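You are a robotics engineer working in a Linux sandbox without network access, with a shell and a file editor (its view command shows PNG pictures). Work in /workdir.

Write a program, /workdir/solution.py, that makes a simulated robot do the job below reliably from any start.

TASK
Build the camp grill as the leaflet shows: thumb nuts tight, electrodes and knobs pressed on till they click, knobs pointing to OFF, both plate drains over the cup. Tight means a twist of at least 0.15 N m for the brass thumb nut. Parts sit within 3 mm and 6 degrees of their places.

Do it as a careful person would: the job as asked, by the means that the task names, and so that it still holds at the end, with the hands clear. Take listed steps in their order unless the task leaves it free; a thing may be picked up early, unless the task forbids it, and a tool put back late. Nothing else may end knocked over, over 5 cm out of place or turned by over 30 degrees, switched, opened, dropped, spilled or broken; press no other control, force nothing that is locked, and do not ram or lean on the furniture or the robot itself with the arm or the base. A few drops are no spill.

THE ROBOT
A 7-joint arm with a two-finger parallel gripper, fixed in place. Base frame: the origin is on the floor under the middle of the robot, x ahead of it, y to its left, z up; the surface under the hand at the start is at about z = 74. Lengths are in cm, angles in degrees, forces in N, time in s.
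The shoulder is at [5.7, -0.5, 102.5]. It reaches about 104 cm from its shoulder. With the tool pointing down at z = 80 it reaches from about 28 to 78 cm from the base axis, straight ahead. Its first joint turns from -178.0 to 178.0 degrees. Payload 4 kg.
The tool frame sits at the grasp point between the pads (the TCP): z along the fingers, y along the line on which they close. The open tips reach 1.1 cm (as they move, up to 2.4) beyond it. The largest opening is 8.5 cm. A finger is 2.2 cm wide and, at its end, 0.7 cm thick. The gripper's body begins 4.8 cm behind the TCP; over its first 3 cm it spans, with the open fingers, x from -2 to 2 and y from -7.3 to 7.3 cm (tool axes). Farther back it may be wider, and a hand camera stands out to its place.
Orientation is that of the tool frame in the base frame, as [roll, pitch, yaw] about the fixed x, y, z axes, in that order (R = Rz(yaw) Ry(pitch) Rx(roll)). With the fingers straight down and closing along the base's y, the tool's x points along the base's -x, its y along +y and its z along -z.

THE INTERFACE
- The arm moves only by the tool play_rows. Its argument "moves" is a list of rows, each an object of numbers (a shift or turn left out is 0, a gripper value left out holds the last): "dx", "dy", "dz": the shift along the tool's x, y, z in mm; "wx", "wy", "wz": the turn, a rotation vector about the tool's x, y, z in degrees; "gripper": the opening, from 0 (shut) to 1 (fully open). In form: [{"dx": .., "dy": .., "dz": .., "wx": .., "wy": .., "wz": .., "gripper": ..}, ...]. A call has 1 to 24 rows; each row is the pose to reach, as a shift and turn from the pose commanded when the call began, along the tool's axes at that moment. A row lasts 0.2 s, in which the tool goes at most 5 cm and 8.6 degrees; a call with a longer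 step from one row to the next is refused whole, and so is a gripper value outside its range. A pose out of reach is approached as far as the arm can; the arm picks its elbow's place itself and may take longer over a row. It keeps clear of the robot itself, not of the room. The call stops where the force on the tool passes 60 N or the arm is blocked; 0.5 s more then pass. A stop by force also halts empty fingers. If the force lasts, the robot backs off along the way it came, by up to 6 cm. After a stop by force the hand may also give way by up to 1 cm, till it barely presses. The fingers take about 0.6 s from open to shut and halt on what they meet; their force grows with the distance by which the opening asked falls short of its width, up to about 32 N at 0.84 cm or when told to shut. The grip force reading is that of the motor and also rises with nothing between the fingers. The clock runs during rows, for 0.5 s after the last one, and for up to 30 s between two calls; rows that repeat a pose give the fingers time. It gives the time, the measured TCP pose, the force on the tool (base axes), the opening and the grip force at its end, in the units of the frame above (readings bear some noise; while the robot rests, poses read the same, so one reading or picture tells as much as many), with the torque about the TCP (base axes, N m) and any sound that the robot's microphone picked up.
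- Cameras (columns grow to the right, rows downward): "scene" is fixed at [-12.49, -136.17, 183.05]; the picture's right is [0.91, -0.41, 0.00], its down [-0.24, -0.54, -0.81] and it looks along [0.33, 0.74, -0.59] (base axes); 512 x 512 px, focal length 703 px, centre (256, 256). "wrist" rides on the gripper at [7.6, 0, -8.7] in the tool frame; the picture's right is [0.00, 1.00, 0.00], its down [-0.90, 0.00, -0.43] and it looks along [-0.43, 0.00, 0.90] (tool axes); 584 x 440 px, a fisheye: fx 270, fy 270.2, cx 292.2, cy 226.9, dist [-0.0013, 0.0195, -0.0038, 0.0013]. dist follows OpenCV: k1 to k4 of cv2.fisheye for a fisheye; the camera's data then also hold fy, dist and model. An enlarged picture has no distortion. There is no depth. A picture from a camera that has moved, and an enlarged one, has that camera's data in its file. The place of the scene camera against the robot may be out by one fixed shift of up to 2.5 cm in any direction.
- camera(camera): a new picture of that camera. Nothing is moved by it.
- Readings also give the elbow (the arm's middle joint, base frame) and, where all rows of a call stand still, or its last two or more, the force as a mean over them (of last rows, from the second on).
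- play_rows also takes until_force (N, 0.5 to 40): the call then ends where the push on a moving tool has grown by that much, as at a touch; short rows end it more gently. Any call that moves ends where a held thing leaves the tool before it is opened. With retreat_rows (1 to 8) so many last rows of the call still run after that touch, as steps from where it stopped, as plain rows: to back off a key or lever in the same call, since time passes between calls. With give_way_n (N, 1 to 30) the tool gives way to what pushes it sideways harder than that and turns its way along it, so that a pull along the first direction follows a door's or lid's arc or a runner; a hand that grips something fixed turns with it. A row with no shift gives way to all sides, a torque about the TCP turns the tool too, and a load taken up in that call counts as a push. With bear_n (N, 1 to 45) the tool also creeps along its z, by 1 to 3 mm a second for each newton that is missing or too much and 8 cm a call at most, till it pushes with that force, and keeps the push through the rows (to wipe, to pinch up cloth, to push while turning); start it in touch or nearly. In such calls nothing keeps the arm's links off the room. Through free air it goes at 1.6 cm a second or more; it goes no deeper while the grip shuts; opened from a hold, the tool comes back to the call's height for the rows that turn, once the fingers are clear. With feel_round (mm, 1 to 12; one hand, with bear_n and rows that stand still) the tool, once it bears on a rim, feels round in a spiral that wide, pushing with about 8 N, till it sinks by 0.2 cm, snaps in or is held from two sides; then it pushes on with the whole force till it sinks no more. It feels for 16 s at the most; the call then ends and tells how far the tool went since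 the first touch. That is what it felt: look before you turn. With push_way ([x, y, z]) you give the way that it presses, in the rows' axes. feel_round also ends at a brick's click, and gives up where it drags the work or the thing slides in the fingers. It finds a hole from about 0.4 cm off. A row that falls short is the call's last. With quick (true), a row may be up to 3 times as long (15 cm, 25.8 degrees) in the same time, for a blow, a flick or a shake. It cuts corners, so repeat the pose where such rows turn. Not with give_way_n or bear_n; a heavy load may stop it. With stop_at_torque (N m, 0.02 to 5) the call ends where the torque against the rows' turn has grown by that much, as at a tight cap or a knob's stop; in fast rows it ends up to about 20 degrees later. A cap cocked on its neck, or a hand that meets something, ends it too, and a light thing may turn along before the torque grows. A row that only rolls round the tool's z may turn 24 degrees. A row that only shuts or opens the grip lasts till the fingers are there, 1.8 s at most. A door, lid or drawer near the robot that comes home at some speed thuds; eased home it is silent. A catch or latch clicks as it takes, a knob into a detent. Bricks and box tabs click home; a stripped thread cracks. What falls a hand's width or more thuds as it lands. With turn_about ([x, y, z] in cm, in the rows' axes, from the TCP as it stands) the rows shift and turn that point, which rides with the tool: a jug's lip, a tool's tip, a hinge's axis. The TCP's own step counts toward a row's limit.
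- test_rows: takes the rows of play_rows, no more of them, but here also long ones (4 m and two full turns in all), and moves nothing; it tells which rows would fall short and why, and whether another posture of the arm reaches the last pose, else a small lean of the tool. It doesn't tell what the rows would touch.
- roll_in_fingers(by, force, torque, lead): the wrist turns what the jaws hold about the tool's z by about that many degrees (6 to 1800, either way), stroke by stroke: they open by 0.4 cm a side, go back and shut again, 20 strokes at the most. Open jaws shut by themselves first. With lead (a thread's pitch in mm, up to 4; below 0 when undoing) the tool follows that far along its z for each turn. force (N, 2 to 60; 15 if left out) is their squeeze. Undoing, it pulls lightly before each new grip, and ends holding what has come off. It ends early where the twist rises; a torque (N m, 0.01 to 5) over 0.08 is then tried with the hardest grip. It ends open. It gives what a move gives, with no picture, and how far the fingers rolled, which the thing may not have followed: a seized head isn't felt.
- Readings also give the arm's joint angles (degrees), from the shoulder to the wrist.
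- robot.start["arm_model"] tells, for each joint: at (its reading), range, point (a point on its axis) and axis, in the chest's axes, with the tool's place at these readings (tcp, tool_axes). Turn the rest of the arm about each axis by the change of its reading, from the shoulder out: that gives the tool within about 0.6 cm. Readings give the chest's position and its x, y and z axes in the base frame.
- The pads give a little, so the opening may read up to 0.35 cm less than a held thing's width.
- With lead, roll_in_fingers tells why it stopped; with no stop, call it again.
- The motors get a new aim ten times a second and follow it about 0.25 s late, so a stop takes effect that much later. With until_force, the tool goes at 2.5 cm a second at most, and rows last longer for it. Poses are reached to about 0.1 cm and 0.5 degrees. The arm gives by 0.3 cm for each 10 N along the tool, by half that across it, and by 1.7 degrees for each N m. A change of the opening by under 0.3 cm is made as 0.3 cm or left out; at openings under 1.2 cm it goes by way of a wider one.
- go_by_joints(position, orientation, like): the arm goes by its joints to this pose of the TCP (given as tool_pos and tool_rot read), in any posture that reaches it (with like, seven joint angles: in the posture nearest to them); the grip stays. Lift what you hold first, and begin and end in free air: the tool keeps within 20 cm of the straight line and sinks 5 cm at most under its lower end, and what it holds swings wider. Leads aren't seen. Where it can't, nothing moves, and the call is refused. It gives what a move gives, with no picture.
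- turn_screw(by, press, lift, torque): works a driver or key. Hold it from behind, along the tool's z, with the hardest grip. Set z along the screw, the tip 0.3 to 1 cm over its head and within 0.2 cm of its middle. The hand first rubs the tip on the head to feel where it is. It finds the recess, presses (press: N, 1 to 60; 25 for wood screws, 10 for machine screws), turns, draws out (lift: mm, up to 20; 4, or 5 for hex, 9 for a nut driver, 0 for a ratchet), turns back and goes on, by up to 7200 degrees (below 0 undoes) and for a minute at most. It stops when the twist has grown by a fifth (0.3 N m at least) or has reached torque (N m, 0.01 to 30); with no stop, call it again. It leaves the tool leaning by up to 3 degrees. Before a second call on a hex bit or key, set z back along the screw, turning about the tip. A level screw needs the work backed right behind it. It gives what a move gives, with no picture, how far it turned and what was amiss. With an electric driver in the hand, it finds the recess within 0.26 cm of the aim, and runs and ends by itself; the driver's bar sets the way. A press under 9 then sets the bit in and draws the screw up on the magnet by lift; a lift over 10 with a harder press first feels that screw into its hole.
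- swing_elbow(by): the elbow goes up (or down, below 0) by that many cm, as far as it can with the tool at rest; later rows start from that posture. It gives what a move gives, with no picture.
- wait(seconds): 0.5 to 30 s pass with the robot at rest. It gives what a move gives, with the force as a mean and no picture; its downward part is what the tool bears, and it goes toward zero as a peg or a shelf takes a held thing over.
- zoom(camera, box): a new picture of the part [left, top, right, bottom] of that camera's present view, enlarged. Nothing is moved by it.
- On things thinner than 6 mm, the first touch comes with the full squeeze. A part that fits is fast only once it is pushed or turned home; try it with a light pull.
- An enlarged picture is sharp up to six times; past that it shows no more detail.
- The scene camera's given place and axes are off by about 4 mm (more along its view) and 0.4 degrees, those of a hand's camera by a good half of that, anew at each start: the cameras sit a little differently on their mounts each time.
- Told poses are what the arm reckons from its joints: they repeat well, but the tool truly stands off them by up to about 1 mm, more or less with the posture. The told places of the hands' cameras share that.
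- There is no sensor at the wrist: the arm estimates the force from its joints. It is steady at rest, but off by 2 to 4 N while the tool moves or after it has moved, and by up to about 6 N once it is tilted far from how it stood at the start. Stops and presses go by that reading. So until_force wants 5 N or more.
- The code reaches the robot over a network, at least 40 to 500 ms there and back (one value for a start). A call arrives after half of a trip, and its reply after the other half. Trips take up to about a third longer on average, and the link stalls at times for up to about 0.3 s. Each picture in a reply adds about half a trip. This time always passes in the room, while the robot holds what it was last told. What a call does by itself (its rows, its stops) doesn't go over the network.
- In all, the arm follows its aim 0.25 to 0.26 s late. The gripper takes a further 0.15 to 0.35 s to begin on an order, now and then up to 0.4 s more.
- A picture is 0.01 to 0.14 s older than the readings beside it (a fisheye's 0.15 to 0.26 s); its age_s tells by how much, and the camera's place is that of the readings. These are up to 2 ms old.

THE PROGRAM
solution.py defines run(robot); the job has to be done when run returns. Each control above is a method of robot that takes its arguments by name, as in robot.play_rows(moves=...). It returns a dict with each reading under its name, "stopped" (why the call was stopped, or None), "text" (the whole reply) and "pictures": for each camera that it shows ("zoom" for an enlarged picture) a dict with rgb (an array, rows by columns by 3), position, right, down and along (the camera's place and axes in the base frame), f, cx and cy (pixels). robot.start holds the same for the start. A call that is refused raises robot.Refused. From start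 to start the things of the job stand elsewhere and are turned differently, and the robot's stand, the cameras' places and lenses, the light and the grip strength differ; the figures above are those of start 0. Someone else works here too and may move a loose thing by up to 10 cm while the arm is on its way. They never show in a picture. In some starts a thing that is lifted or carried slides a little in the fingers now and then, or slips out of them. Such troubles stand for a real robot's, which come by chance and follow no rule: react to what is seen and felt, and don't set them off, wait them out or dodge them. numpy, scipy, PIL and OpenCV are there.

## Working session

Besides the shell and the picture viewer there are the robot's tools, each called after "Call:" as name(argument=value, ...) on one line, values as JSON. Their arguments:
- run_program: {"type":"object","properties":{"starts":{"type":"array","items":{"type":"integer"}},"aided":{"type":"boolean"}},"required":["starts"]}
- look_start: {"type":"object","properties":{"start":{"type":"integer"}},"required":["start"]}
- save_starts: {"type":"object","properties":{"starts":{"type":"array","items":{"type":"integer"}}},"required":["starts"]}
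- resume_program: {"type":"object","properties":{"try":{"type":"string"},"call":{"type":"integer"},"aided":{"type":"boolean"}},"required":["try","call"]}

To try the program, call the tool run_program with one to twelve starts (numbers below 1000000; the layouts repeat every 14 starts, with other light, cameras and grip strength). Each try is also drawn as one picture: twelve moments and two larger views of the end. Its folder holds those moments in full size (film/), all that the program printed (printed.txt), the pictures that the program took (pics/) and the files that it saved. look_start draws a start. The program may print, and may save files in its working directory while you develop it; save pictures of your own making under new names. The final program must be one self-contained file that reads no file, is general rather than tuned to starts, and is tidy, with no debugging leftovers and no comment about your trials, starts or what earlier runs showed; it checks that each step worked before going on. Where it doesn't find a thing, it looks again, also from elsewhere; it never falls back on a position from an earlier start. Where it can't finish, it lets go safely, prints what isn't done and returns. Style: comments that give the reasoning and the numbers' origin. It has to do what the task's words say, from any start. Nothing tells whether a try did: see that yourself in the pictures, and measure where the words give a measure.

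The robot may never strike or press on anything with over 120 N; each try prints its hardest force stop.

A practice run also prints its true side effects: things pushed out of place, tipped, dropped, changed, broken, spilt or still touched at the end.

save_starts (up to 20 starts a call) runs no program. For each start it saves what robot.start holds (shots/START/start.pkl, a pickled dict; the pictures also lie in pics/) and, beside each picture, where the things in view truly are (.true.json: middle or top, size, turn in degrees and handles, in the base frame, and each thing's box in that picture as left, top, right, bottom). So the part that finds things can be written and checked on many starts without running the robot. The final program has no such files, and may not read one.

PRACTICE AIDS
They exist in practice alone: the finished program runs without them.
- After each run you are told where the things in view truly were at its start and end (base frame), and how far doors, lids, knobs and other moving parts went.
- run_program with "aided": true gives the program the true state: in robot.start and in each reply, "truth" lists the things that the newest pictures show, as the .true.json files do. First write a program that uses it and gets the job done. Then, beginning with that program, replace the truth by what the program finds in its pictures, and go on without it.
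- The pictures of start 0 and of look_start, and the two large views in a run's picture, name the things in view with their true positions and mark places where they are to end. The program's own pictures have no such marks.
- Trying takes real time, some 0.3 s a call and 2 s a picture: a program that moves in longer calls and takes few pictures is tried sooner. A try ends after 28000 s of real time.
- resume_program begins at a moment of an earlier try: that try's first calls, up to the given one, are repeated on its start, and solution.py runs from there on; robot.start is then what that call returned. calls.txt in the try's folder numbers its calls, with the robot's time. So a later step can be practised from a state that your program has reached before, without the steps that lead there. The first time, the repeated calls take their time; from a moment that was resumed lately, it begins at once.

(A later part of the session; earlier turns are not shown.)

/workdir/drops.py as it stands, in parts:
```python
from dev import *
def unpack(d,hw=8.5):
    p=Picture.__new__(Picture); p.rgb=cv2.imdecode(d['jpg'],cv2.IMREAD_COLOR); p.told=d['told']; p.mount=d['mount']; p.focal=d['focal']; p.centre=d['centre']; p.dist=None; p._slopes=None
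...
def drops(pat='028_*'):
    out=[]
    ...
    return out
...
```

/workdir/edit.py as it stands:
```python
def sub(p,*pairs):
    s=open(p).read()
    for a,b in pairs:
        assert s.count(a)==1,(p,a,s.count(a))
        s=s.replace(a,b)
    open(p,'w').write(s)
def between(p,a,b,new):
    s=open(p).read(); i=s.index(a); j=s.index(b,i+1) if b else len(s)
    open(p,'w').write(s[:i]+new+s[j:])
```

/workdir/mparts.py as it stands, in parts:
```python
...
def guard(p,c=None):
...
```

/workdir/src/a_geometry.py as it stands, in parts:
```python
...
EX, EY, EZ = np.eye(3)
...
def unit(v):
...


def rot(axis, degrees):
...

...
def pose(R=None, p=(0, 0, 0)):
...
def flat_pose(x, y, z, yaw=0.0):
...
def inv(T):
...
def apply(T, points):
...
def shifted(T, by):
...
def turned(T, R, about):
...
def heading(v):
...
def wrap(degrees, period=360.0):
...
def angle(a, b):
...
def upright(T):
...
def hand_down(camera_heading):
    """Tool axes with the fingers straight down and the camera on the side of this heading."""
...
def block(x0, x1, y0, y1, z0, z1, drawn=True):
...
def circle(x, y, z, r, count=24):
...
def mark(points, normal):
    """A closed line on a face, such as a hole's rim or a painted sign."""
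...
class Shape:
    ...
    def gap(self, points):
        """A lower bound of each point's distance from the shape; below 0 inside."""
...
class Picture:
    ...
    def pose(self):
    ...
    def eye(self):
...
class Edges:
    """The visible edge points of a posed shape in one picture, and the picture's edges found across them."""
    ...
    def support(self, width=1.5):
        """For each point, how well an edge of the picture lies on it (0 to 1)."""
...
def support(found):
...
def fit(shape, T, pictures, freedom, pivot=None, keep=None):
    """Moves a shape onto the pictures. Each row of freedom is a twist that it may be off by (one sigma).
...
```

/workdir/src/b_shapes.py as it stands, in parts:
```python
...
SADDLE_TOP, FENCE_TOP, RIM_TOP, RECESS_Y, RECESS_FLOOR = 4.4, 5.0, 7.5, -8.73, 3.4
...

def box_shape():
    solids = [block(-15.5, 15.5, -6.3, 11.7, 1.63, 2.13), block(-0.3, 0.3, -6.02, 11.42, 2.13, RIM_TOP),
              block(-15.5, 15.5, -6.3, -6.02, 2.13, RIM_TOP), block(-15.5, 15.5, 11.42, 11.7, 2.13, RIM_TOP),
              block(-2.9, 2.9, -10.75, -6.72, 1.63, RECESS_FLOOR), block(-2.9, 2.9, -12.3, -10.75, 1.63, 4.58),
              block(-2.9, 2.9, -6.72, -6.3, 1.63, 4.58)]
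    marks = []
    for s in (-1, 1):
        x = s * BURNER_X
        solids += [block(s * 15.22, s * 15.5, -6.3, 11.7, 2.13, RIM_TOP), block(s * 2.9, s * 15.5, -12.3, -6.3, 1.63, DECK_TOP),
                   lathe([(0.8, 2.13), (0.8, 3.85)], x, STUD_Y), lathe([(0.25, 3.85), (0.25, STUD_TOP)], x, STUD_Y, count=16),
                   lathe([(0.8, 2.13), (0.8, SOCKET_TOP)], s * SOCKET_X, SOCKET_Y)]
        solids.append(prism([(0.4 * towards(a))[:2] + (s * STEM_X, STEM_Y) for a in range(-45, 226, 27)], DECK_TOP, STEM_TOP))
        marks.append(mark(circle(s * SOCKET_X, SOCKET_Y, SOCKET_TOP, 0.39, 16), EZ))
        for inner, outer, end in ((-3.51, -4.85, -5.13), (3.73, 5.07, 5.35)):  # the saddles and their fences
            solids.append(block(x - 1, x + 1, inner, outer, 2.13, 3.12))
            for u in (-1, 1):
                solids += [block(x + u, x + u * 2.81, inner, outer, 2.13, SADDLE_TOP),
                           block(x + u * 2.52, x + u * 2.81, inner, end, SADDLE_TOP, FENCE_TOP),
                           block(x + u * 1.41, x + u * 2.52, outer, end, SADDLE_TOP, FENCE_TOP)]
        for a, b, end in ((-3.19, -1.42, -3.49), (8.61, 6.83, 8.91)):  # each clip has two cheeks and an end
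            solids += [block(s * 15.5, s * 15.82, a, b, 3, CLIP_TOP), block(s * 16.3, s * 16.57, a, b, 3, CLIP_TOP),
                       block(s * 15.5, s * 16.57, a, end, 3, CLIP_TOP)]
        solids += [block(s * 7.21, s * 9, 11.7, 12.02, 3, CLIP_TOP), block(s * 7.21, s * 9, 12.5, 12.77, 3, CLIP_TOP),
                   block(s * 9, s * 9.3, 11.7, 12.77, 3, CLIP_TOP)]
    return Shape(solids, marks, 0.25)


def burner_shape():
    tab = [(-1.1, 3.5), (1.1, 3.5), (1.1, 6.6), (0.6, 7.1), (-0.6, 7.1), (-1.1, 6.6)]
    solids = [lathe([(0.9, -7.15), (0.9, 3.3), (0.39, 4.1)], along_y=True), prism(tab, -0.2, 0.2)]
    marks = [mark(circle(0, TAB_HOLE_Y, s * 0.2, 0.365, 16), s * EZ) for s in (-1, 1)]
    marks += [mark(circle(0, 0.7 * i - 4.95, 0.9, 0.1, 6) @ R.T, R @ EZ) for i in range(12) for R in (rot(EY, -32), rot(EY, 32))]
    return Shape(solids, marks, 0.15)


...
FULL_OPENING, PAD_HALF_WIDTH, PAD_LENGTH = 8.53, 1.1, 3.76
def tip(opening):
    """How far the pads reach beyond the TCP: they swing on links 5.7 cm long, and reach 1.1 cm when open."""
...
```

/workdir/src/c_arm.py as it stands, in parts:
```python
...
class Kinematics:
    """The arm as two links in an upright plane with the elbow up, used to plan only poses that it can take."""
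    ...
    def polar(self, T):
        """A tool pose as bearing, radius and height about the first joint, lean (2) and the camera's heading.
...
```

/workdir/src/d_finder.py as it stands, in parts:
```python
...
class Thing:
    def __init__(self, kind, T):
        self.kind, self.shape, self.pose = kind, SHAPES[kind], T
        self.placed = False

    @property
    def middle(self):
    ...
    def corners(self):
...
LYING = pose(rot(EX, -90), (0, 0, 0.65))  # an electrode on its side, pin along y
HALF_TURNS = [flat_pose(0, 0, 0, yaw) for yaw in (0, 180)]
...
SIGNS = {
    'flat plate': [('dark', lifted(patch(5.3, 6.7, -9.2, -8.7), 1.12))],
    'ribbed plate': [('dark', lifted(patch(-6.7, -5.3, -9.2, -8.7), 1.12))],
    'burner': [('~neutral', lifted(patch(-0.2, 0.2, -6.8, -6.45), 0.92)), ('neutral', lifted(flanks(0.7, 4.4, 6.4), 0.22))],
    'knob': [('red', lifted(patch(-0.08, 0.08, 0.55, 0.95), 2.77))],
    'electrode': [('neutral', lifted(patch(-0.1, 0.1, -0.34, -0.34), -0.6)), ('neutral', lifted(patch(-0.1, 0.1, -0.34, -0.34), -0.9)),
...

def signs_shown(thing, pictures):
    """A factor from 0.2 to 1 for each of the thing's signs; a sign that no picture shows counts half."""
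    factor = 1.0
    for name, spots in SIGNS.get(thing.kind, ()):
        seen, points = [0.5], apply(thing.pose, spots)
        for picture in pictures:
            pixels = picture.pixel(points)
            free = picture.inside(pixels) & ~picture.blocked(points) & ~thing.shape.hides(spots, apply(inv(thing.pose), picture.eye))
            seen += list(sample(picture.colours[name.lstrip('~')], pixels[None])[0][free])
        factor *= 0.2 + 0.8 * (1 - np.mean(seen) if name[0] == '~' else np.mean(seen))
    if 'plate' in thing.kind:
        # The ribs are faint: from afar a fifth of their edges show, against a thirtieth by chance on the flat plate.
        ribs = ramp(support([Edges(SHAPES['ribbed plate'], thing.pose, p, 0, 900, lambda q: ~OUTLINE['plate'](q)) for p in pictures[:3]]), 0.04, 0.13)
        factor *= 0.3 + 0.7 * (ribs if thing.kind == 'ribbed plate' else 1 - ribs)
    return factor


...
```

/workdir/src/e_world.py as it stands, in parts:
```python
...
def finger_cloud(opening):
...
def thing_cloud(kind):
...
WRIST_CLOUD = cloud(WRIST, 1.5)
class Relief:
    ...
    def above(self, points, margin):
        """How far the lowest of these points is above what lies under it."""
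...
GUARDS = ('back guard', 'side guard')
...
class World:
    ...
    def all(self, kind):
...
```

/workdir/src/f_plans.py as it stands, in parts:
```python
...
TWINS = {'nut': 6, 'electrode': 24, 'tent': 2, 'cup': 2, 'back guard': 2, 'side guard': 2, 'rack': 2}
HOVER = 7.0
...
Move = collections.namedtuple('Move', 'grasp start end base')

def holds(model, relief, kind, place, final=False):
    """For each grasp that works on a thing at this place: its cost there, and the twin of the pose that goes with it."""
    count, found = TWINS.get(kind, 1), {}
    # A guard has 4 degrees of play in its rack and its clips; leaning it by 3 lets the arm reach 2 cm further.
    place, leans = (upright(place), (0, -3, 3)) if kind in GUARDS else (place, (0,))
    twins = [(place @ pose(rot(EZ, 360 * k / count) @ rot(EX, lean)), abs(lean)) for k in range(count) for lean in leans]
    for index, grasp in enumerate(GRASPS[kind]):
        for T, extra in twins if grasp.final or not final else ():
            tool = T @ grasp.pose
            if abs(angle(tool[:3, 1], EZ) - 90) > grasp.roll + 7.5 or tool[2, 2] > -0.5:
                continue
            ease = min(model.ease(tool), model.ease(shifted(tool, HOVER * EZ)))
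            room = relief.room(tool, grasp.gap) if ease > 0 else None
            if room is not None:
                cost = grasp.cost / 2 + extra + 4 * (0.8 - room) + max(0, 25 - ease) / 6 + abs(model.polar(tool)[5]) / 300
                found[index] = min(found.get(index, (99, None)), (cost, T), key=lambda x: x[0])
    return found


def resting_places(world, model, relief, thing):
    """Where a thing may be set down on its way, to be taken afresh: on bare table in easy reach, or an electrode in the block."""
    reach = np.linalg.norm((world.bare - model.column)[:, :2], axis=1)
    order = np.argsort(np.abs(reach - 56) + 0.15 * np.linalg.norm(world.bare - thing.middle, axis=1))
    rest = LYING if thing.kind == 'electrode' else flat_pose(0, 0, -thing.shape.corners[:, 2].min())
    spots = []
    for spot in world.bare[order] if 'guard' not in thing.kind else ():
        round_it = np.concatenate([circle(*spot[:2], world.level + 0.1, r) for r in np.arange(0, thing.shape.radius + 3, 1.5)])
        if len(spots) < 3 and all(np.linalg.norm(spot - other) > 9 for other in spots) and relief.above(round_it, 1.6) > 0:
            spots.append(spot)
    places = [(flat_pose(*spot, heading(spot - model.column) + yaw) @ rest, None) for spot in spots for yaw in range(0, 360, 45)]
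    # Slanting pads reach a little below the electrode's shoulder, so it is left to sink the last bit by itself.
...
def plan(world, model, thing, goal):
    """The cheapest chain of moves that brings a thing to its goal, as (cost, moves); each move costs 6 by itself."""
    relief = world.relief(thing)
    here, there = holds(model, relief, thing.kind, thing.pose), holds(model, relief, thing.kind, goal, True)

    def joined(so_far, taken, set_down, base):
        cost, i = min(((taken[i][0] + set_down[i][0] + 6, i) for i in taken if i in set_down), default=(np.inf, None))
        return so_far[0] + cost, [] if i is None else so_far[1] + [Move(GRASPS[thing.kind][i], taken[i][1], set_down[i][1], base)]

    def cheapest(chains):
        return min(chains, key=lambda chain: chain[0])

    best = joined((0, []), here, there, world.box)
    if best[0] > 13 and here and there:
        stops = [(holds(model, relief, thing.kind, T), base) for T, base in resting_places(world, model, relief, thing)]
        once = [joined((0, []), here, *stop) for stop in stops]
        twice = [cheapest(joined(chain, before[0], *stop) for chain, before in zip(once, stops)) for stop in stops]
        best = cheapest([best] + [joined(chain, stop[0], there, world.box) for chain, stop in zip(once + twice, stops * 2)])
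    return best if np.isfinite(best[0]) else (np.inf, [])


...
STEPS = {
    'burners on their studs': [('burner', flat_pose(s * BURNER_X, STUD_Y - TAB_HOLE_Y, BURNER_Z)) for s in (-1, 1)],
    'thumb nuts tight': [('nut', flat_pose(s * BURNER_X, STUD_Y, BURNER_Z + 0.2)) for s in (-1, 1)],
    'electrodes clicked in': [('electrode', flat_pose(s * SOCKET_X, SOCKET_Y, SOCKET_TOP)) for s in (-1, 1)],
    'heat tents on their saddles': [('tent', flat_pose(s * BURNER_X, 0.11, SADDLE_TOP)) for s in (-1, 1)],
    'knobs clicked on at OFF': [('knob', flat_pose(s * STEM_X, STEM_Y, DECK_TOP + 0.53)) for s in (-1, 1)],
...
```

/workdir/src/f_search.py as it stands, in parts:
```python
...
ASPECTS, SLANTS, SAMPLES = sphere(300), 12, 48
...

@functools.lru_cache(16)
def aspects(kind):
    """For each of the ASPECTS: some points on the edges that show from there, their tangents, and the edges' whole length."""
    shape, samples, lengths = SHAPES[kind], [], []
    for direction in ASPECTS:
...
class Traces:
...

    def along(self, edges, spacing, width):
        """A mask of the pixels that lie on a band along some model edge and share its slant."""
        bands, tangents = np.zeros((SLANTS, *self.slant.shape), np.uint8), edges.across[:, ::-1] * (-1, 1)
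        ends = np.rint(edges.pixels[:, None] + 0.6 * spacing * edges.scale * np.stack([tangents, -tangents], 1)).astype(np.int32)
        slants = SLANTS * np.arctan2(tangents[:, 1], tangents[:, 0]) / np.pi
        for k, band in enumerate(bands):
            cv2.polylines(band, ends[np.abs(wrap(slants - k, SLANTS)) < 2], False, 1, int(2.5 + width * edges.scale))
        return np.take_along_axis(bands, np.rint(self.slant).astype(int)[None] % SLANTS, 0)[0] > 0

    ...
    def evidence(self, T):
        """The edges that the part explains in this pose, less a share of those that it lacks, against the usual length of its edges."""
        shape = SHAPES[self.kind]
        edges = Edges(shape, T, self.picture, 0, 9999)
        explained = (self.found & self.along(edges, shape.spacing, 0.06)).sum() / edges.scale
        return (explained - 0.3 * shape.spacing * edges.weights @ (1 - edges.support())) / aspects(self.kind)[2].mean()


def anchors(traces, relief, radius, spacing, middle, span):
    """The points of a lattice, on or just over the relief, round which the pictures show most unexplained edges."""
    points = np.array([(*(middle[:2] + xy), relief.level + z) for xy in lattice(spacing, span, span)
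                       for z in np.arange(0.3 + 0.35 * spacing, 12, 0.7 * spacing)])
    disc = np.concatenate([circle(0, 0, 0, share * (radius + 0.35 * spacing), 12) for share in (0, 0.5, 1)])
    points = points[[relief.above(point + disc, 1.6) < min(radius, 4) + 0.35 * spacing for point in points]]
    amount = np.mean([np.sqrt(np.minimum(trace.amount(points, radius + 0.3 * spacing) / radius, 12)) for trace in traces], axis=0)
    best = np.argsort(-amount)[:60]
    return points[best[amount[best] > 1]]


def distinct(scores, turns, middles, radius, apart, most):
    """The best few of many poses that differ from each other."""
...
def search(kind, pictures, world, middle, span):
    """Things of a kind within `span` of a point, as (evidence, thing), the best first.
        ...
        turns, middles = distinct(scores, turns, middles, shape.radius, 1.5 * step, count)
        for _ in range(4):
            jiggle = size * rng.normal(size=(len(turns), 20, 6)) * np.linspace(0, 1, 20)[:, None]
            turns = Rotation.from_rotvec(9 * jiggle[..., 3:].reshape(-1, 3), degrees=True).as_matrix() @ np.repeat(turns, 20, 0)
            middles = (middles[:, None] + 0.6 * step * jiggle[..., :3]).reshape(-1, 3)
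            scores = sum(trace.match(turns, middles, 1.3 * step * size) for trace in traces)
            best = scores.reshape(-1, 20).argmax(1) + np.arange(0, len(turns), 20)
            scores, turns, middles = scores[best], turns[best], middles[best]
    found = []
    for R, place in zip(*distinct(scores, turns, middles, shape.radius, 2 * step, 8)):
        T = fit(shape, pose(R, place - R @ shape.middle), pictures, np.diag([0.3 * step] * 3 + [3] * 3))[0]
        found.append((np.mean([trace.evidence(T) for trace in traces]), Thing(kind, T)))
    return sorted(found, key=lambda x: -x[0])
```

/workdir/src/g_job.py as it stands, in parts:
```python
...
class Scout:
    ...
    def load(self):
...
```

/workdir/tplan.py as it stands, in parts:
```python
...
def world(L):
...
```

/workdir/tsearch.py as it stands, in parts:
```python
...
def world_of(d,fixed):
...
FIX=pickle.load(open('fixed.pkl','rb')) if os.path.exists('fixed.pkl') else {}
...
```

View /workdir/pics/t.jpg

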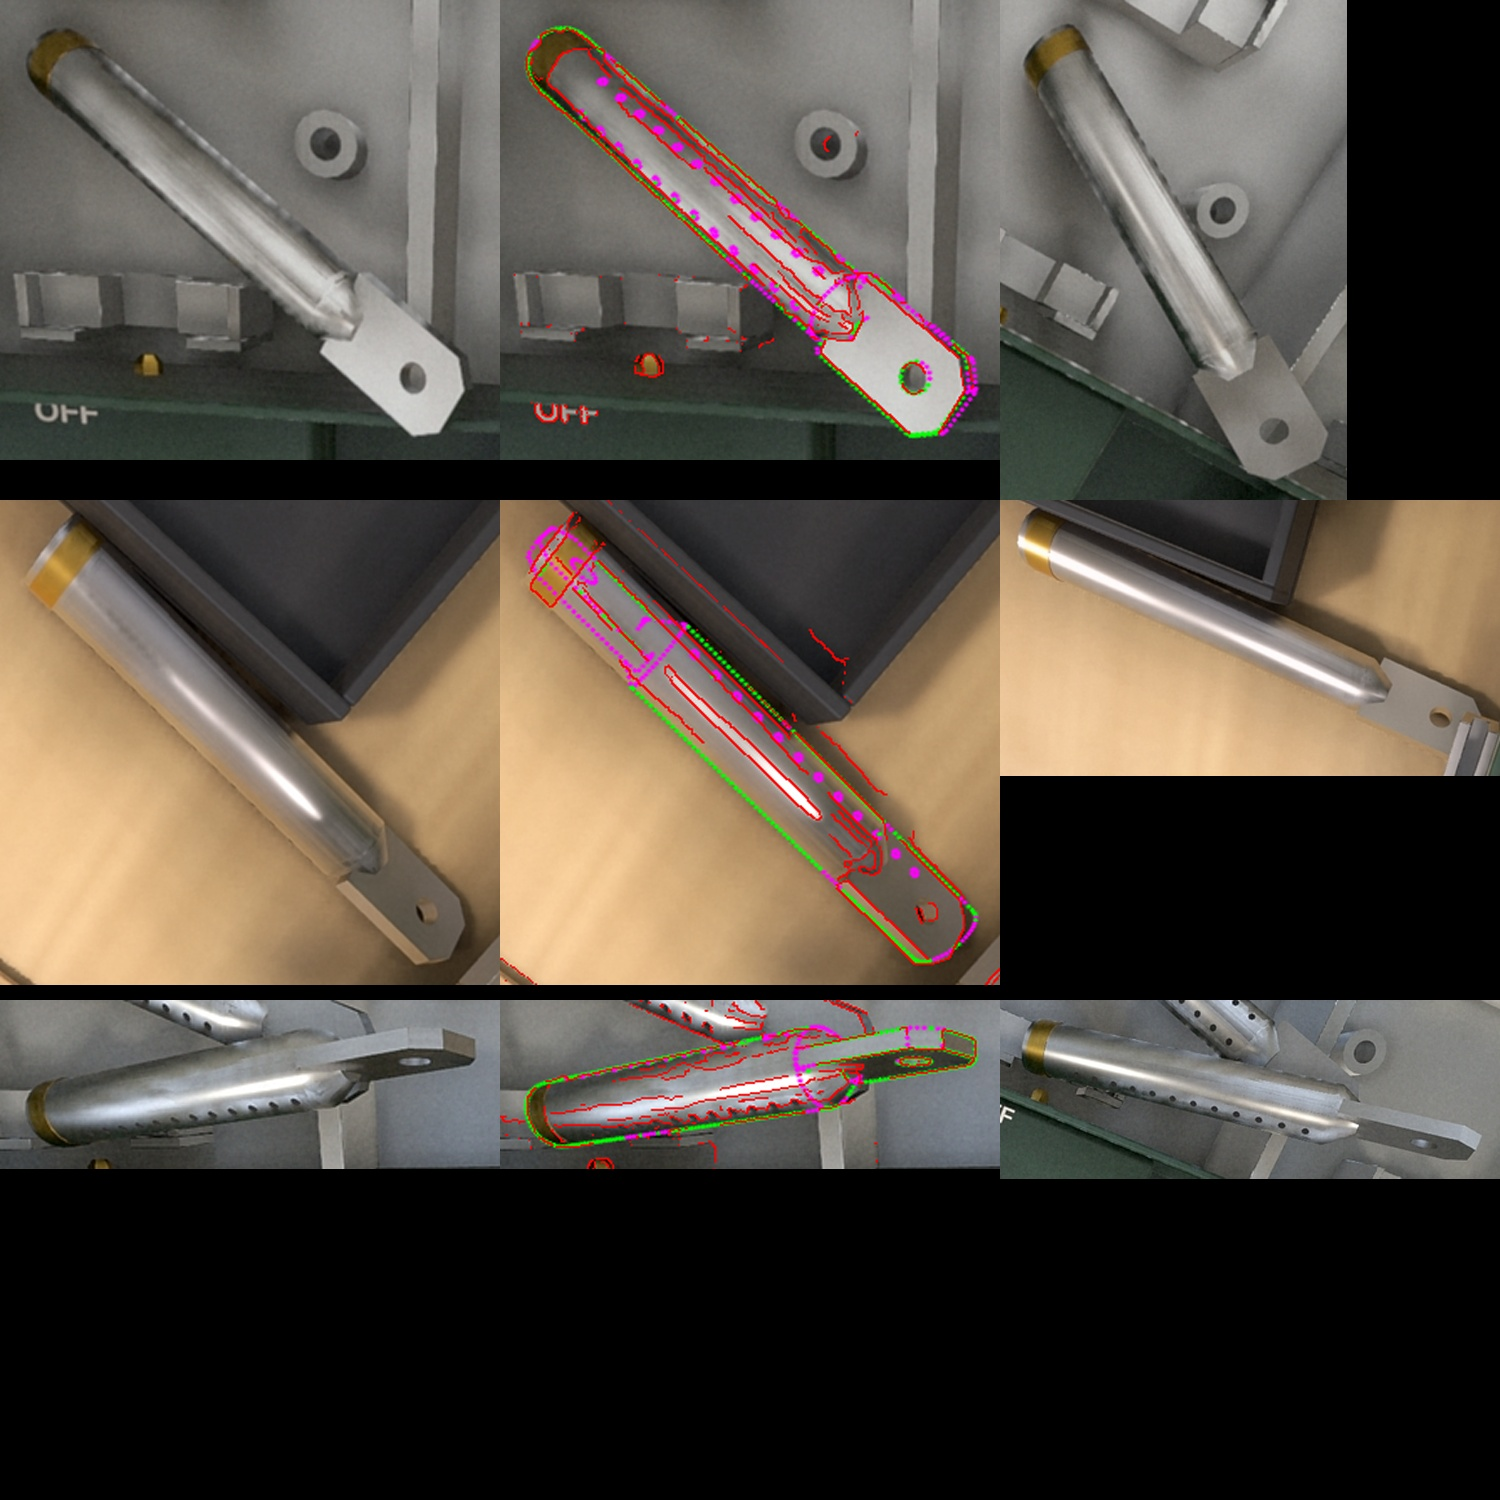

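```bash
cd /workdir; cat > t.py <<'E'
from edit import *
sub('src/b_shapes.py',
("""    marks += [mark(circle(0, 0.7 * i""","""    marks += [mark(circle(0, 0, -6.25, 0.91)[:, [0, 2, 1]], circle(0, 0, 0, 1)[:, [0, 2, 1]])]  # the edge of the brass ring
    marks += [mark(circle(0, 0.7 * i"""))
sub('src/f_search.py',
("""    def along(self, edges, spacing, width):
        \"\"\"A mask of the pixels that lie on a band along some model edge and share its slant.\"\"\"""",
"""    def along(self, edges, spacing, width, chosen=True):
        \"\"\"A mask of the pixels that lie on a band along one of the chosen model edges and share its slant.\"\"\""""),
("ends[np.abs(wrap(slants - k, SLANTS)) < 2]","ends[chosen & (np.abs(wrap(slants - k, SLANTS)) < 2)]"),
("self.along(edges, shape.spacing, 0.06))","self.along(edges, shape.spacing, 0.06, edges.support() > 0.35))"),
("""    found = []
    for R, place in zip(*distinct(scores, turns, middles, shape.radius, 2 * step, 8)):
        T = fit(shape, pose(R, place - R @ shape.middle), pictures, np.diag([0.3 * step] * 3 + [3] * 3))[0]
        found.append((np.mean([trace.evidence(T) for trace in traces]), Thing(kind, T)))
    return sorted(found, key=lambda x: -x[0])
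""","""
    def weighed(R, place):
        T = fit(shape, pose(R, place - R @ shape.middle), pictures, np.diag([0.3 * step] * 3 + [3] * 3))[0]
        return np.mean([trace.evidence(T) for trace in traces]), Thing(kind, T)

    found = [weighed(*guess) for guess in zip(*distinct(scores, turns, middles, shape.radius, 2 * step, 7))]
    # Most parts look much the same after a half turn about one of their axes.
    best = max(found, key=lambda x: x[0])[1]
    found += [weighed(best.pose[:3, :3] @ rot(axis, 180), best.middle) for axis in np.eye(3)]
    return sorted(found, key=lambda x: -x[0])
"""))
E
PYTHONPATH=. python3 t.py
export OMP_NUM_THREADS=1; (timeout 550 python3 tsearch.py close > o1.txt &  timeout 550 python3 tsearch.py wide burner tent cup plate nut > o2.txt; wait); grep -E 'burner|XXX|tent|plate|flat|cup' o1.txt; echo; grep -E 'burner|XXX' o2.txt
```

```text
14_02 burner  4 0.71 0.72 d0.1 t27/153 XXX
14_03 burner  3 0.42 0.53 d0.1 t99/80 XXX
14_08 cup     4 0.58 0.22 d0.7 t75/90 
14_13 flat p  5 0.53 0.48 d1.3 t44/44 
16_02 burner  3 0.96 0.71 d0.2 t169/11 
16_03 burner  3 0.74 0.54 d0.2 t153/28 
16_06 tent    4 0.49 0.28 d1.8 t74/26 
16_07 tent    3 0.05 0.14 d0.6 t115/102 XXX
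16_08 cup     4 0.57 0.39 d0.1 t23/90 
16_12 flat p  4 0.79 0.71 d1.2 t20/20 
19_02 burner  3 0.46 0.40 d0.2 t33/146 
19_03 burner  3 1.16 0.88 d0.2 t147/34 
19_06 tent    3 0.88 0.27 d0.9 t23/157 
19_07 tent    4 0.28 -0.01 d1.5 t63/33 
19_08 cup     4 0.99 0.69 d0.3 t86/0 
19_13 flat p  5 0.73 0.66 d1.2 t30/30 
21_02 burner  3 1.00 0.70 d0.3 t155/25 
21_03 burner  3 0.57 0.47 d0.3 t99/81 
21_06 tent    3 0.29 0.15 d1.7 t13/35 
21_07 tent    4 0.82 0.34 d0.3 t178/157 
21_13 flat p  4 0.96 0.86 d1.2 t0/0 

14_02 burner  9 0.57 0.61 d0.1 t24/153 XXX
14_03 burner  9 0.45 0.44 d0.1 t99/80 
16_00 nut     3 -1.00 0.58 d0.2 t9/0 XXX
16_02 burner  9 0.71 0.64 d0.4 t25/11 
16_03 burner 10 0.64 0.46 d0.2 t153/28 
16_07 tent    7 -1.00 0.17 d0.6 t92/102 XXX
19_02 burner 10 0.40 0.41 d0.2 t32/146 XXX
19_03 burner  9 0.97 0.77 d0.2 t7/34 
21_02 burner  8 0.72 0.51 d0.3 t155/25 
21_03 burner  8 0.31 0.31 d0.3 t99/81 XXX
```

```bash
cd /workdir; cat > t.py <<'E'
from tsearch import *
import dev
for d in drops():
    if d['kind']!='burner' or 'close' not in d: continue
    tr=[t for t in d['truth'] if np.allclose(t['centre'],d['true'])][0]
    for mode in ('close','wide'):
        w=world_of(d,list(FIX.values())); pics=[unpack(p) for p in d[mode]]
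        f=search('burner',pics,w,d['true'],1.5); t=f[0][1]
        ports=np.array([R@(0,0.7*i-4.95,0.92) for i in range(12) for R in (rot(EY,-32),rot(EY,32))])
        out=[]
        for T in (t.pose,t.pose@pose(rot(EY,180))):
            T=fit(t.shape,T,pics,np.diag([.1]*3+[3]*3))[0]
            dev.SIGNS['burner']=[('hole',ports)]; a=signs_shown(Thing('burner',T),pics)
            s=support([Edges(t.shape,T,p,0,900,lambda q:(q[:,2]>.6)&(np.abs(q[:,1]+1.1)<4)&(np.abs(np.hypot(q[:,0],q[:,2])-.905)<.004)) for p in pics])
            out.append('t%.0f hole %.2f edges %.2f'%(angle(T[:3,2],EZ),a,s))
        print(d['name'],mode,tr['tilt'],out)
E
python3 t.py
```

```text
14_02 close 153 ['t154 hole 0.60 edges 0.00', 't26 hole 0.25 edges 0.14']
14_02 wide 153 ['t25 hole 0.23 edges 0.25', 't155 hole 0.60 edges 0.00']
14_03 close 80 ['t83 hole 0.25 edges 0.22', 't97 hole 0.26 edges 0.54']
14_03 wide 80 ['t81 hole 0.84 edges 0.34', 't99 hole 0.44 edges 0.27']
16_02 close 11 ['t11 hole 0.98 edges 0.65', 't171 hole 0.60 edges 0.00']
16_02 wide 11 ['t7 hole 0.26 edges 0.34', 't175 hole 0.60 edges 0.00']
16_03 close 28 ['t28 hole 0.96 edges 0.67', 't153 hole 0.60 edges 0.00']
16_03 wide 28 ['t27 hole 0.83 edges 0.46', 't153 hole 0.60 edges 0.00']
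19_02 close 146 ['t147 hole 0.25 edges 0.00', 't34 hole 0.27 edges 0.29']
19_02 wide 146 ['t147 hole 0.24 edges 0.27', 't32 hole 0.23 edges 0.35']
19_03 close 34 ['t33 hole 0.96 edges 0.82', 't147 hole 0.60 edges 0.00']
19_03 wide 34 ['t36 hole 0.72 edges 0.66', 't147 hole 0.27 edges 0.00']
21_02 close 25 ['t25 hole 0.99 edges 0.69', 't155 hole 0.60 edges 0.00']
21_02 wide 25 ['t26 hole 0.95 edges 0.49', 't154 hole 0.60 edges 0.00']
21_03 close 81 ['t81 hole 0.78 edges 0.39', 't99 hole 0.26 edges 0.34']
21_03 wide 81 ['t81 hole 0.83 edges 0.42', 't99 hole 0.28 edges 0.31']
```

```bash
cd /workdir; git init -q 2>/dev/null; cp -r src src_v1; mv src/f_search.py src/g_search.py; mv src/g_job.py src/i_job.py
cat > t.py <<'E'
from edit import *
sub('src/d_finder.py',
("        self.placed = False\n","        self.placed = False\n        self.fallen = False  # it may lie any way\n"),
("def signs_shown(thing, pictures):","def signs_shown(thing, pictures, signs=SIGNS):"),
("for name, spots in SIGNS.get(thing.kind, ()):","for name, spots in signs.get(thing.kind, ()):"))
sub('src/b_shapes.py',
("""    marks += [mark(circle(0, 0.7 * i - 4.95, 0.9, 0.1, 6) @ R.T, R @ EZ) for i in range(12) for R in (rot(EY, -32), rot(EY, 32))]
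""","""    marks += [mark(apply(T, circle(0, 0, 0, 0.1, 6)), T[:3, 2]) for T in PORTS]
"""),
("""

def box_shape():""","""PORTS = [pose(rot(EY, side)) @ flat_pose(0, 0.7 * i - 4.95, 0.9) for i in range(12) for side in (-32, 32)]


def box_shape():"""))
sub('src/g_search.py',
("""

@functools.lru_cache(16)
def aspects""","""# Only its ports tell a burner's top from its underside.
PORT_SPOTS = np.array([apply(T, 0.02 * EZ) for T in PORTS])
CLOSE_SIGNS = {**SIGNS, 'burner': [('hole', PORT_SPOTS), ('~hole', PORT_SPOTS * (1, 1, -1))], 'electrode': []}


@functools.lru_cache(16)
def aspects"""),
("< min(radius, 4) + 0.35 * spacing","< min(radius, 6) + 0.35 * spacing"),
("""        T = fit(shape, pose(R, place - R @ shape.middle), pictures, np.diag([0.3 * step] * 3 + [3] * 3))[0]
        return np.mean([trace.evidence(T) for trace in traces]), Thing(kind, T)
""","""        thing = Thing(kind, fit(shape, pose(R, place - R @ shape.middle), pictures, np.diag([0.3 * step] * 3 + [3] * 3))[0])
        signs = signs_shown(thing, pictures, CLOSE_SIGNS) / 0.6 ** len(CLOSE_SIGNS.get(kind, ()))  # hidden signs count as 1
        return np.mean([trace.evidence(thing.pose) for trace in traces]) * np.sqrt(signs), thing
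"""))
sub('src/f_plans.py',
("""def holds(model, relief, kind, place, final=False):
    \"\"\"For each grasp that works on a thing at this place: its cost there, and the twin of the pose that goes with it.\"\"\"
    count, found = TWINS.get(kind, 1), {}
    # A guard has 4 degrees of play in its rack and its clips; leaning it by 3 lets the arm reach 2 cm further.
    place, leans = (upright(place), (0, -3, 3)) if kind in GUARDS else (place, (0,))
""","""def effort(model, relief, tool, opening):
    \"\"\"What it costs to have the hand at a pose, for being near things or near the joints' limits; infinite where it cannot be.\"\"\"
    ease = min(model.ease(tool), model.ease(shifted(tool, HOVER * EZ)))
    room = relief.room(tool, opening) if ease > 0 else None
    return np.inf if room is None else 4 * (0.8 - room) + max(0, 25 - ease) / 6 + abs(model.polar(tool)[5]) / 300


def holds(model, relief, kind, place, final=False, fallen=False):
    \"\"\"For each grasp that works on a thing at this place: its cost there, and the twin of the pose that goes with it.\"\"\"
    count, found = TWINS.get(kind, 1), {}
    # A guard has 4 degrees of play in its rack and its clips; leaning it by 3 lets the arm reach 2 cm further.
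    place, leans = (upright(place), (0, -3, 3)) if kind in GUARDS and angle(place[:3, 2], EZ) < 8 else (place, (0,))
"""),
("""            if abs(angle(tool[:3, 1], EZ) - 90) > grasp.roll + 7.5 or tool[2, 2] > -0.5:
                continue
            ease = min(model.ease(tool), model.ease(shifted(tool, HOVER * EZ)))
            room = relief.room(tool, grasp.gap) if ease > 0 else None
            if room is not None:
                cost = grasp.cost / 2 + extra + 4 * (0.8 - room) + max(0, 25 - ease) / 6 + abs(model.polar(tool)[5]) / 300
                found[index] = min(found.get(index, (99, None)), (cost, T), key=lambda x: x[0])
    return found


def resting_places(world, model, relief, thing):
    \"\"\"Where a thing may be set down on its way, to be taken afresh: on bare table in easy reach, or an electrode in the block.\"\"\"
    reach = np.linalg.norm((world.bare - model.column)[:, :2], axis=1)
    order = np.argsort(np.abs(reach - 56) + 0.15 * np.linalg.norm(world.bare - thing.middle, axis=1))
    rest = LYING if thing.kind == 'electrode' else flat_pose(0, 0, -thing.shape.corners[:, 2].min())
    spots = []
    for spot in world.bare[order] if 'guard' not in thing.kind else ():
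        round_it = np.concatenate([circle(*spot[:2], world.level + 0.1, r) for r in np.arange(0, thing.shape.radius + 3, 1.5)])
        if len(spots) < 3 and all(np.linalg.norm(spot - other) > 9 for other in spots) and relief.above(round_it, 1.6) > 0:
            spots.append(spot)
""","""            roll = abs(angle(tool[:3, 1], EZ) - 90)
            if tool[2, 2] < 0.1 if fallen else roll < grasp.roll + 7.5 and tool[2, 2] < -0.5:
                cost = grasp.cost / 2 + extra + effort(model, relief, tool, grasp.gap) + fallen * roll / 15
                if cost < found.get(index, (np.inf,))[0]:
                    found[index] = cost, T
    return found


def bare_spots(world, model, relief, thing):
    \"\"\"Three places in easy reach where the table is free for a thing and for the fingers round it.\"\"\"
    reach, spots = np.linalg.norm((world.bare - model.column)[:, :2], axis=1), []
    for spot in world.bare[np.argsort(np.abs(reach - 56) + 0.15 * np.linalg.norm(world.bare - thing.middle, axis=1))]:
        round_it = np.concatenate([circle(*spot[:2], world.level + 0.1, r) for r in np.arange(0, thing.shape.radius + 3, 1.5)])
        if len(spots) < 3 and all(np.linalg.norm(spot - other) > 9 for other in spots) and relief.above(round_it, 1.6) > 0:
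            spots.append(spot)
    return spots


def resting_places(world, model, relief, thing):
    \"\"\"Where a thing may be set down on its way, to be taken afresh: on the table, or an electrode in the block.\"\"\"
    rest = LYING if thing.kind == 'electrode' else flat_pose(0, 0, -thing.shape.corners[:, 2].min())
    spots = [] if thing.kind in GUARDS else bare_spots(world, model, relief, thing)
"""),
("holds(model, relief, thing.kind, thing.pose), holds(","holds(model, relief, thing.kind, thing.pose, fallen=thing.fallen), holds("))
E
PYTHONPATH=. python3 t.py
cat > src/h_fallen.py <<'E'


# ---------------------------------------------------------------- setting a fallen part right

def across(point, width, axis=EZ, step=10):
    """Pinches on a round part, all about its axis."""
    return [(point, rot(axis, turn) @ EX, width, 0) for turn in range(0, 180, step)]


# Where a part can be pinched, however it lies: the middle between the pads, the closing line, the width, and a cost.
PINCHES = {
    'nut': across((0, 0, 1.35), 2.27, step=30) + [((0, 0, 1.0), EZ, 2.0, 1)],
    'knob': across((0, 0, 0.5), 3.82) + [((0, 0, 2.25), EX, 1.14, 1), ((0, 0, 1.375), EZ, 2.75, 1)],
    'electrode': across((0, 0, 0.85), 1.3) + [((0, 0, 0.35), EZ, 3.3, 3)],
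    'burner': [(*pinch[:3], abs(y + 0.9) / 2) for y in (-0.9, -3.5, 1.8, -6) for pinch in across((0, y, 0), 1.8, EY)],
    'tent': [pinch for y in (0, -2, 2, -3.8, 3.8) for pinch in [((0, y, 0.6), EX, 4.82, abs(y) / 2)] +
             [((s * 2.31, y, 0.4), EX, 0.2, 3 + abs(y) / 2) for s in (-1, 1)] + [((s * 1.2, y, 1.51), (s * 0.41, 0, 0.91), 0.2, 3) for s in (-1, 1)]],
    'cup': [((0, 0, z), axis, width, abs(z - 1.8)) for z in (1.8, 2.6, 1.0) for axis, width in ((EX, 5.6), (EY, 3.8))] +
           [(s * half * axis + 2.8 * EZ, axis, 0.28, 2) for s in (-1, 1) for axis, half in ((EX, 2.66), (EY, 1.76))],
    **{kind: [((x, 0, 4), EZ, 8.0, abs(x)) for x in (0, -1.5, 1.5, -3, 3)] for kind in GUARDS},
}
# The ways in which a part can rest: one of its axes and that axis's angle from upright; by how many degrees it may be off when it is
# let go; and how many more moves it then takes till it lies as it came. The hand turns a part by little over a quarter turn in one move.
RESTS = {
    'nut': [(EZ, 0, 10, 0), (EZ, 90, 15, 1), (EZ, 180, 20, 2)],
    'knob': [(EZ, 0, 35, 0), (EZ, 135, 15, 1.2), (EZ, 90, 8, 1), (EZ, 180, 8, 2)],
    'electrode': [(EZ, 90, 25, 0)],
    'burner': [(EZ, 0, 12, 0), (EY, 0, 1.5, 1), (EY, 90, 10, 2)],
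    'tent': [(EZ, 0, 25, 0), (EY, 0, 2.5, 1), (-EY, 0, 2.5, 1), (EZ, 157, 35, 2)],
    'cup': [(EZ, 0, 15, 0), (EZ, 180, 15, 2)] + [(s * axis, 0, 15, 1) for s in (-1, 1) for axis in (EX, EY)],
}
ATTITUDES = np.array([rot(EX, roll) @ hand_down(0) @ rot(EY, lean) for roll in np.arange(-30, 31, 1.5) for lean in np.arange(-45, 61, 1.5)])
RUN_UP = 4.0  # the fingers come at a fallen part along their own length, from this far


class Pinch:
    """A grasp made to measure for a part as it lies."""

    def __init__(self, T, width, slack):
        self.pose, self.width, self.gap = T, width, round(min(width + slack, FULL_OPENING), 1)


def steadied(thing):
    """A small part's tilt is seen only to some 6 degrees; so one that is that near to a way of resting is taken to rest so."""
    T = thing.pose
    for axis, tilt, _, _ in RESTS[thing.kind] if thing.shape.radius < 4 else ():
        own = T[:3, :3] @ axis
        if 0 < abs(angle(own, EZ) - tilt) < 8:
            T = turned(T, rot(np.cross(own, EZ), angle(own, EZ) - tilt), thing.middle)
    # An electrode is round, so any side of it may be taken for its top.
    return T @ flat_pose(0, 0, 0, heading(T[2]) + 90) if thing.kind == 'electrode' else T


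def pinches(world, model, relief, thing):
    """Each way to take a part as it lies, as (cost, pinch), with the pads as far onto it as there is room for."""
    whole, found = world.relief(), []
    fits = sorted(itertools.product((0.9, 0.6, 0.3, 0.1), (0, -0.5, 0.5), (0.9, 0.5)), key=lambda x: 2 * abs(x[1]) - 3 * x[0] - 3 * x[2])

    def clear(tool, gap):
        points = np.r_[finger_cloud(gap), WRIST_CLOUD]
        return whole.room(shifted(tool, -RUN_UP * tool[:3, 2]), gap) is not None and \
            all(thing.shape.gap(apply(inv(thing.pose) @ tool, points - back * EZ)).min() > 0.12 for back in (0, 1.3, 2.6))

    for (point, axis, width, extra), side in itertools.product(PINCHES.get(thing.kind, ()), (-1, 1)):
        y = side * thing.pose[:3, :3] @ unit(axis)
        down = unit(y[2] * y - EZ)
        for z in [rot(y, lean) @ down for lean in np.arange(-45, 61, 7.5)] if abs(y[2]) < 0.8 else ():
            R = np.c_[np.cross(y, z), y, z]
            for depth, aside, slack in fits if model.ease(pose(R, thing.middle - tip(width) * z)) > 0 else ():
                tool = pose(R, apply(thing.pose, point) + R @ (aside, 0, depth - tip(width)))
                pinch = Pinch(inv(thing.pose) @ tool, width, slack)
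                if relief.above(apply(tool, finger_cloud(round(width, 1))), 0.0) > 0.03 and relief.room(tool, pinch.gap) is not None:
                    if clear(tool, pinch.gap):
                        cost = extra + 2 * abs(aside) + 3 * (1.8 - depth - slack) + 6 * abs(y[2]) + angle(z, -EZ) / 30
                        found.append((cost + effort(model, relief, tool, pinch.gap), pinch))
                        break
    return sorted((x for x in found if np.isfinite(x[0])), key=lambda x: x[0])


@functools.lru_cache(16)
def hand_depths(opening):
    """How far the hand needs room under the TCP in each of the ATTITUDES."""
    return np.maximum(0.1 - (finger_cloud(opening) @ ATTITUDES[:, 2].T).min(0), 2.1 - (WRIST_CLOUD @ ATTITUDES[:, 2].T).min(0))


def best_rest(thing, pinch):
    """How a part that is held so is best set down: the cost, and its pose over the origin. It may have to fall the last 1 cm."""
    ups = ATTITUDES[:, 2] @ pinch.pose[:3, :3].T
    depths = -((thing.shape.corners - pinch.pose[:3, 3]) @ ups.T).min(0)
    fall = (hand_depths(pinch.gap) - depths).clip(0)
    costs = np.full(len(ups), np.inf)
    for axis, tilt, play, moves in RESTS[thing.kind]:
        off = np.abs(np.degrees(np.arccos((ups @ axis).clip(-1, 1))) - tilt) / play
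        costs = np.minimum(costs, np.where((off < 1) & (fall < 1), 12 * moves + 4 * off + 4 * fall + 3 * (1 + ATTITUDES[:, 2, 2]), np.inf))
    i = costs.argmin()
    T = pose(ATTITUDES[i], (depths[i] + fall[i]) * EZ) @ inv(pinch.pose)
    return costs[i], shifted(T, -apply(T, thing.shape.middle) * (1, 1, 0))


def ledges(world, model, relief, guard):
    """A guard is fitted by its faces. For that, one that lies flat is laid over a corner of the plates, with its top edge jutting out."""
    found = []
    for side, (y, inward), slant in itertools.product((-1, 1), ((-6.0, 1), (11.4, -1)), (0, 20, 40)):
        T = world.box.pose @ flat_pose(side * 14.2, y + 1.1 * inward, RIM_TOP + 2.05, -side * (90 + inward * slant)) @ pose(rot(EX, -90), -4 * EY)
        taken = holds(model, relief, guard.kind, T, fallen=True)
        if 0 in taken and relief.above(apply(T, thing_cloud(guard.kind)), 0.4) > -0.2:
            found += [(taken[0][0], T @ half) for half in HALF_TURNS]
    return found


def righting(world, model, thing):
    """The cheapest move that gets a fallen part out of where it is and nearer to lying as it came, if there is any."""
    relief = world.relief(thing)
    taken = pinches(world, model, relief, thing)
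    if thing.kind in GUARDS:
        options = [(cost + more, pinch, [T]) for more, T in ledges(world, model, relief, thing) for cost, pinch in taken[:12]]
    else:
        spots = [flat_pose(*spot, yaw) for spot in bare_spots(world, model, relief, thing) for yaw in range(0, 360, 30)]
        options = [(cost + more, pinch, [spot @ T for spot in spots]) for cost, pinch in taken for more, T in [best_rest(thing, pinch)]]
    best = np.inf, None
    for cost, pinch, ends in sorted(options, key=lambda x: x[0]):
        for T in ends if cost < best[0] - 1 else ():
            if T[2, :3] @ pinch.pose[:3, 2] < -0.45:
                best = min(best, (cost + effort(model, relief, T @ pinch.pose, pinch.gap), Move(pinch, thing.pose, T, None)), key=lambda x: x[0])
    return best
E
cat > tright.py <<'E'
from tsearch import *
def model_of(L): return Kinematics(pickle.load(open(f'shots/{L}/start.pkl','rb')))
def full_world(d):
    L=int(d['name'][:2])%14; W=pickle.load(open(f'W{L}.pkl','rb')); return W
if __name__=='__main__':
  names=sys.argv[1:]
  for d in drops():
    if d['name'] not in FIX or (names and not any(n in d['name']+d['kind'] for n in names)): continue
    L=int(d['name'][:2])%14; m=model_of(L); w=world_of(d,list(FIX.values())); kind=d['kind']
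    w.things=[t for t in w.things if not any(k==t.kind and np.allclose(T,t.pose) for k,_,T in FIX.values())]
    W=pickle.load(open(f'W{L}.pkl','rb')); w.bare=(W[0] if isinstance(W,tuple) else W).bare
    if kind in GUARDS:
        if np.linalg.norm((d['true']-w.box.middle)[:2])<14: continue
        w.things=[t for t in w.things if t.kind in ('box','leaflet','rack','block','cradle')+GUARDS]+[Thing(k,w.box.pose@T) for k,T in STEPS['plates draining over the cup']]
    th=Thing(kind,FIX[d['name']][2]); th.fallen=True; w.things.append(th); goal=w.box.pose@[T for pl in STEPS.values() for k,T in pl if k==kind][0]
    out=[]; t0=time.time()
    for i in range(5):
        th.pose=steadied(th) if kind in RESTS else th.pose
        c,mv=plan(w,m,th,goal); out.append('t%.0f'%angle(th.pose[:3,2],EZ))
        if mv: out.append('plan%d(%.0f)'%(len(mv),c)); break
        c,mv=righting(w,m,th)
        if not mv: out.append('NONE'); break
        a,b=mv.start@mv.grasp.pose,mv.end@mv.grasp.pose
        low=apply(mv.end,th.shape.corners)[:,2].min()-w.level
        out.append('[c%.0f w%.1f %.0f/%.0f>%.0f/%.0f fall%.1f]'%(c,mv.grasp.width,angle(a[:3,2],-EZ),abs(angle(a[:3,1],EZ)-90),angle(b[:3,2],-EZ),abs(angle(b[:3,1],EZ)-90),low))
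        th.pose=mv.end
        if kind not in GUARDS:
            for axis,tilt,play,_ in RESTS[kind]:
                own=th.pose[:3,:3]@axis
                if abs(angle(own,EZ)-tilt)<play: th.pose=turned(th.pose,rot(np.cross(own,EZ),angle(own,EZ)-tilt),th.middle); break
            th.pose=shifted(th.pose,(w.level-th.corners[:,2].min())*EZ)
    print(d['name'],kind[:6],'%.0fs'%(time.time()-t0),*out,flush=True)
E
cat tplan.py | head -12; export OMP_NUM_THREADS=1; (timeout 550 python3 tright.py 14_ 16_ > o1.txt 2>&1 &  timeout 550 python3 tright.py 19_ 21_ > o2.txt 2>&1; wait); cat o1.txt o2.txt
```

```text
from dev import *
import time
def world(L):
    W=pickle.load(open(f'W{L}.pkl','rb'))
    for t in W.things: t.shape=SHAPES[t.kind]
    return W
if __name__=='__main__':
  for L in map(int,sys.argv[1:]):
    R,start=rec(L); K=Kinematics(start); W=world(L); t0=time.time(); B=W.box.pose; print(L,end=' ')
    for name,places in STEPS.items():
        places=list(places)
        if 'guards' in name:
14_02 burner 3s t154 [c18 w1.8 8/2>60/0 fall-0.0] t90 plan1(13)
14_03 burner 14s t83 [c15 w1.8 23/7>35/0 fall-0.0] t90 [c7 w1.8 30/0>51/17 fall-0.0] t0 plan1(8)
14_04 knob 1s t90 NONE
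14_05 knob 1s t135 NONE
14_08 cup 1s t90 [c17 w5.6 15/0>15/0 fall-0.0] t90 [c6 w5.6 22/0>60/0 fall-0.0] t0 plan1(9)
14_12 side g 0s t90 NONE
14_13 flat p 0s t44 plan1(16)
16_00 nut 0s t0 plan1(6)
16_02 burner 2s t11 [c3 w1.8 1/1>11/11 fall0.1] t0 plan1(8)
16_03 burner 0s t28 plan1(11)
16_05 knob 2s t90 [c15 w2.8 7/0>0/0 fall0.1] t90 [c5 w3.8 60/1>12/0 fall0.2] t0 plan1(7)
16_06 tent 1s t26 NONE
16_08 cup 1s t91 [c12 w5.6 31/22>60/0 fall0.1] t0 plan1(7)
16_10 side g 0s t115 NONE
16_11 side g 0s t79 plan1(25)
16_12 flat p 0s t20 plan1(8)
19_00 nut 1s t90 [c13 w2.3 53/2>38/0 fall-0.0] t0 plan1(6)
19_01 nut 2s t90 [c17 w2.3 21/20>8/0 fall-0.0] t90 [c12 w2.3 0/0>0/0 fall-0.0] t90 [c12 w2.3 0/0>0/0 fall-0.0] t90 [c12 w2.3 0/0>0/0 fall-0.0] t90 [c12 w2.3 0/0>0/0 fall-0.0]
19_02 burner 9s t147 [c32 w1.8 15/3>15/0 fall-0.0] t150 [c21 w1.8 37/0>52/0 fall-0.0] t90 [c14 w1.8 37/0>38/0 fall-0.0] t90 [c13 w1.8 23/0>22/0 fall-0.0] t90 [c13 w1.8 23/0>22/0 fall-0.0]
19_03 burner 3s t33 [c4 w1.8 8/3>28/29 fall-0.0] t0 plan1(15)
19_05 knob 0s t0 plan2(16)
19_06 tent 8s t157 [c30 w0.2 37/23>60/0 fall-0.0] t90 [c14 w4.8 30/0>30/0 fall-0.0] t90 [c13 w4.8 30/0>30/0 fall-0.0] t90 [c13 w4.8 30/0>30/0 fall-0.0] t90 [c13 w4.8 30/0>30/0 fall-0.0]
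19_07 tent 0s t33 plan1(7)
19_08 cup 0s t0 plan1(10)
19_09 electr 2s t90 [c5 w1.3 0/0>0/0 fall0.0] t90 plan2(18)
19_10 electr 1s t90 plan2(19)
19_12 side g 0s t86 [c9 w8.0 4/4>6/0 fall9.4] t90 plan1(15)
19_13 flat p 0s t30 plan1(9)
21_00 nut 1s t90 [c18 w2.0 22/0>0/0 fall0.1] t90 [c7 w2.3 39/12>53/0 fall0.1] t0 plan1(6)
21_01 nut 1s t0 [c4 w2.3 0/0>0/0 fall0.1] t0 plan1(6)
21_02 burner 0s t25 plan1(9)
21_03 burner 13s t81 [c17 w1.8 15/1>45/0 fall0.1] t90 [c7 w1.8 30/0>51/17 fall0.1] t0 plan1(6)
21_04 knob 1s t57 [c10 w3.8 14/12>41/0 fall0.1] t0 plan1(9)
21_06 tent 2s t34 NONE
21_07 tent 7s t157 [c24 w0.2 37/23>60/0 fall0.1] t90 [c10 w4.8 7/0>60/0 fall0.1] t0 plan1(6)
21_09 electr 1s t90 plan2(22)
21_13 flat p 0s t0 plan1(6)
```

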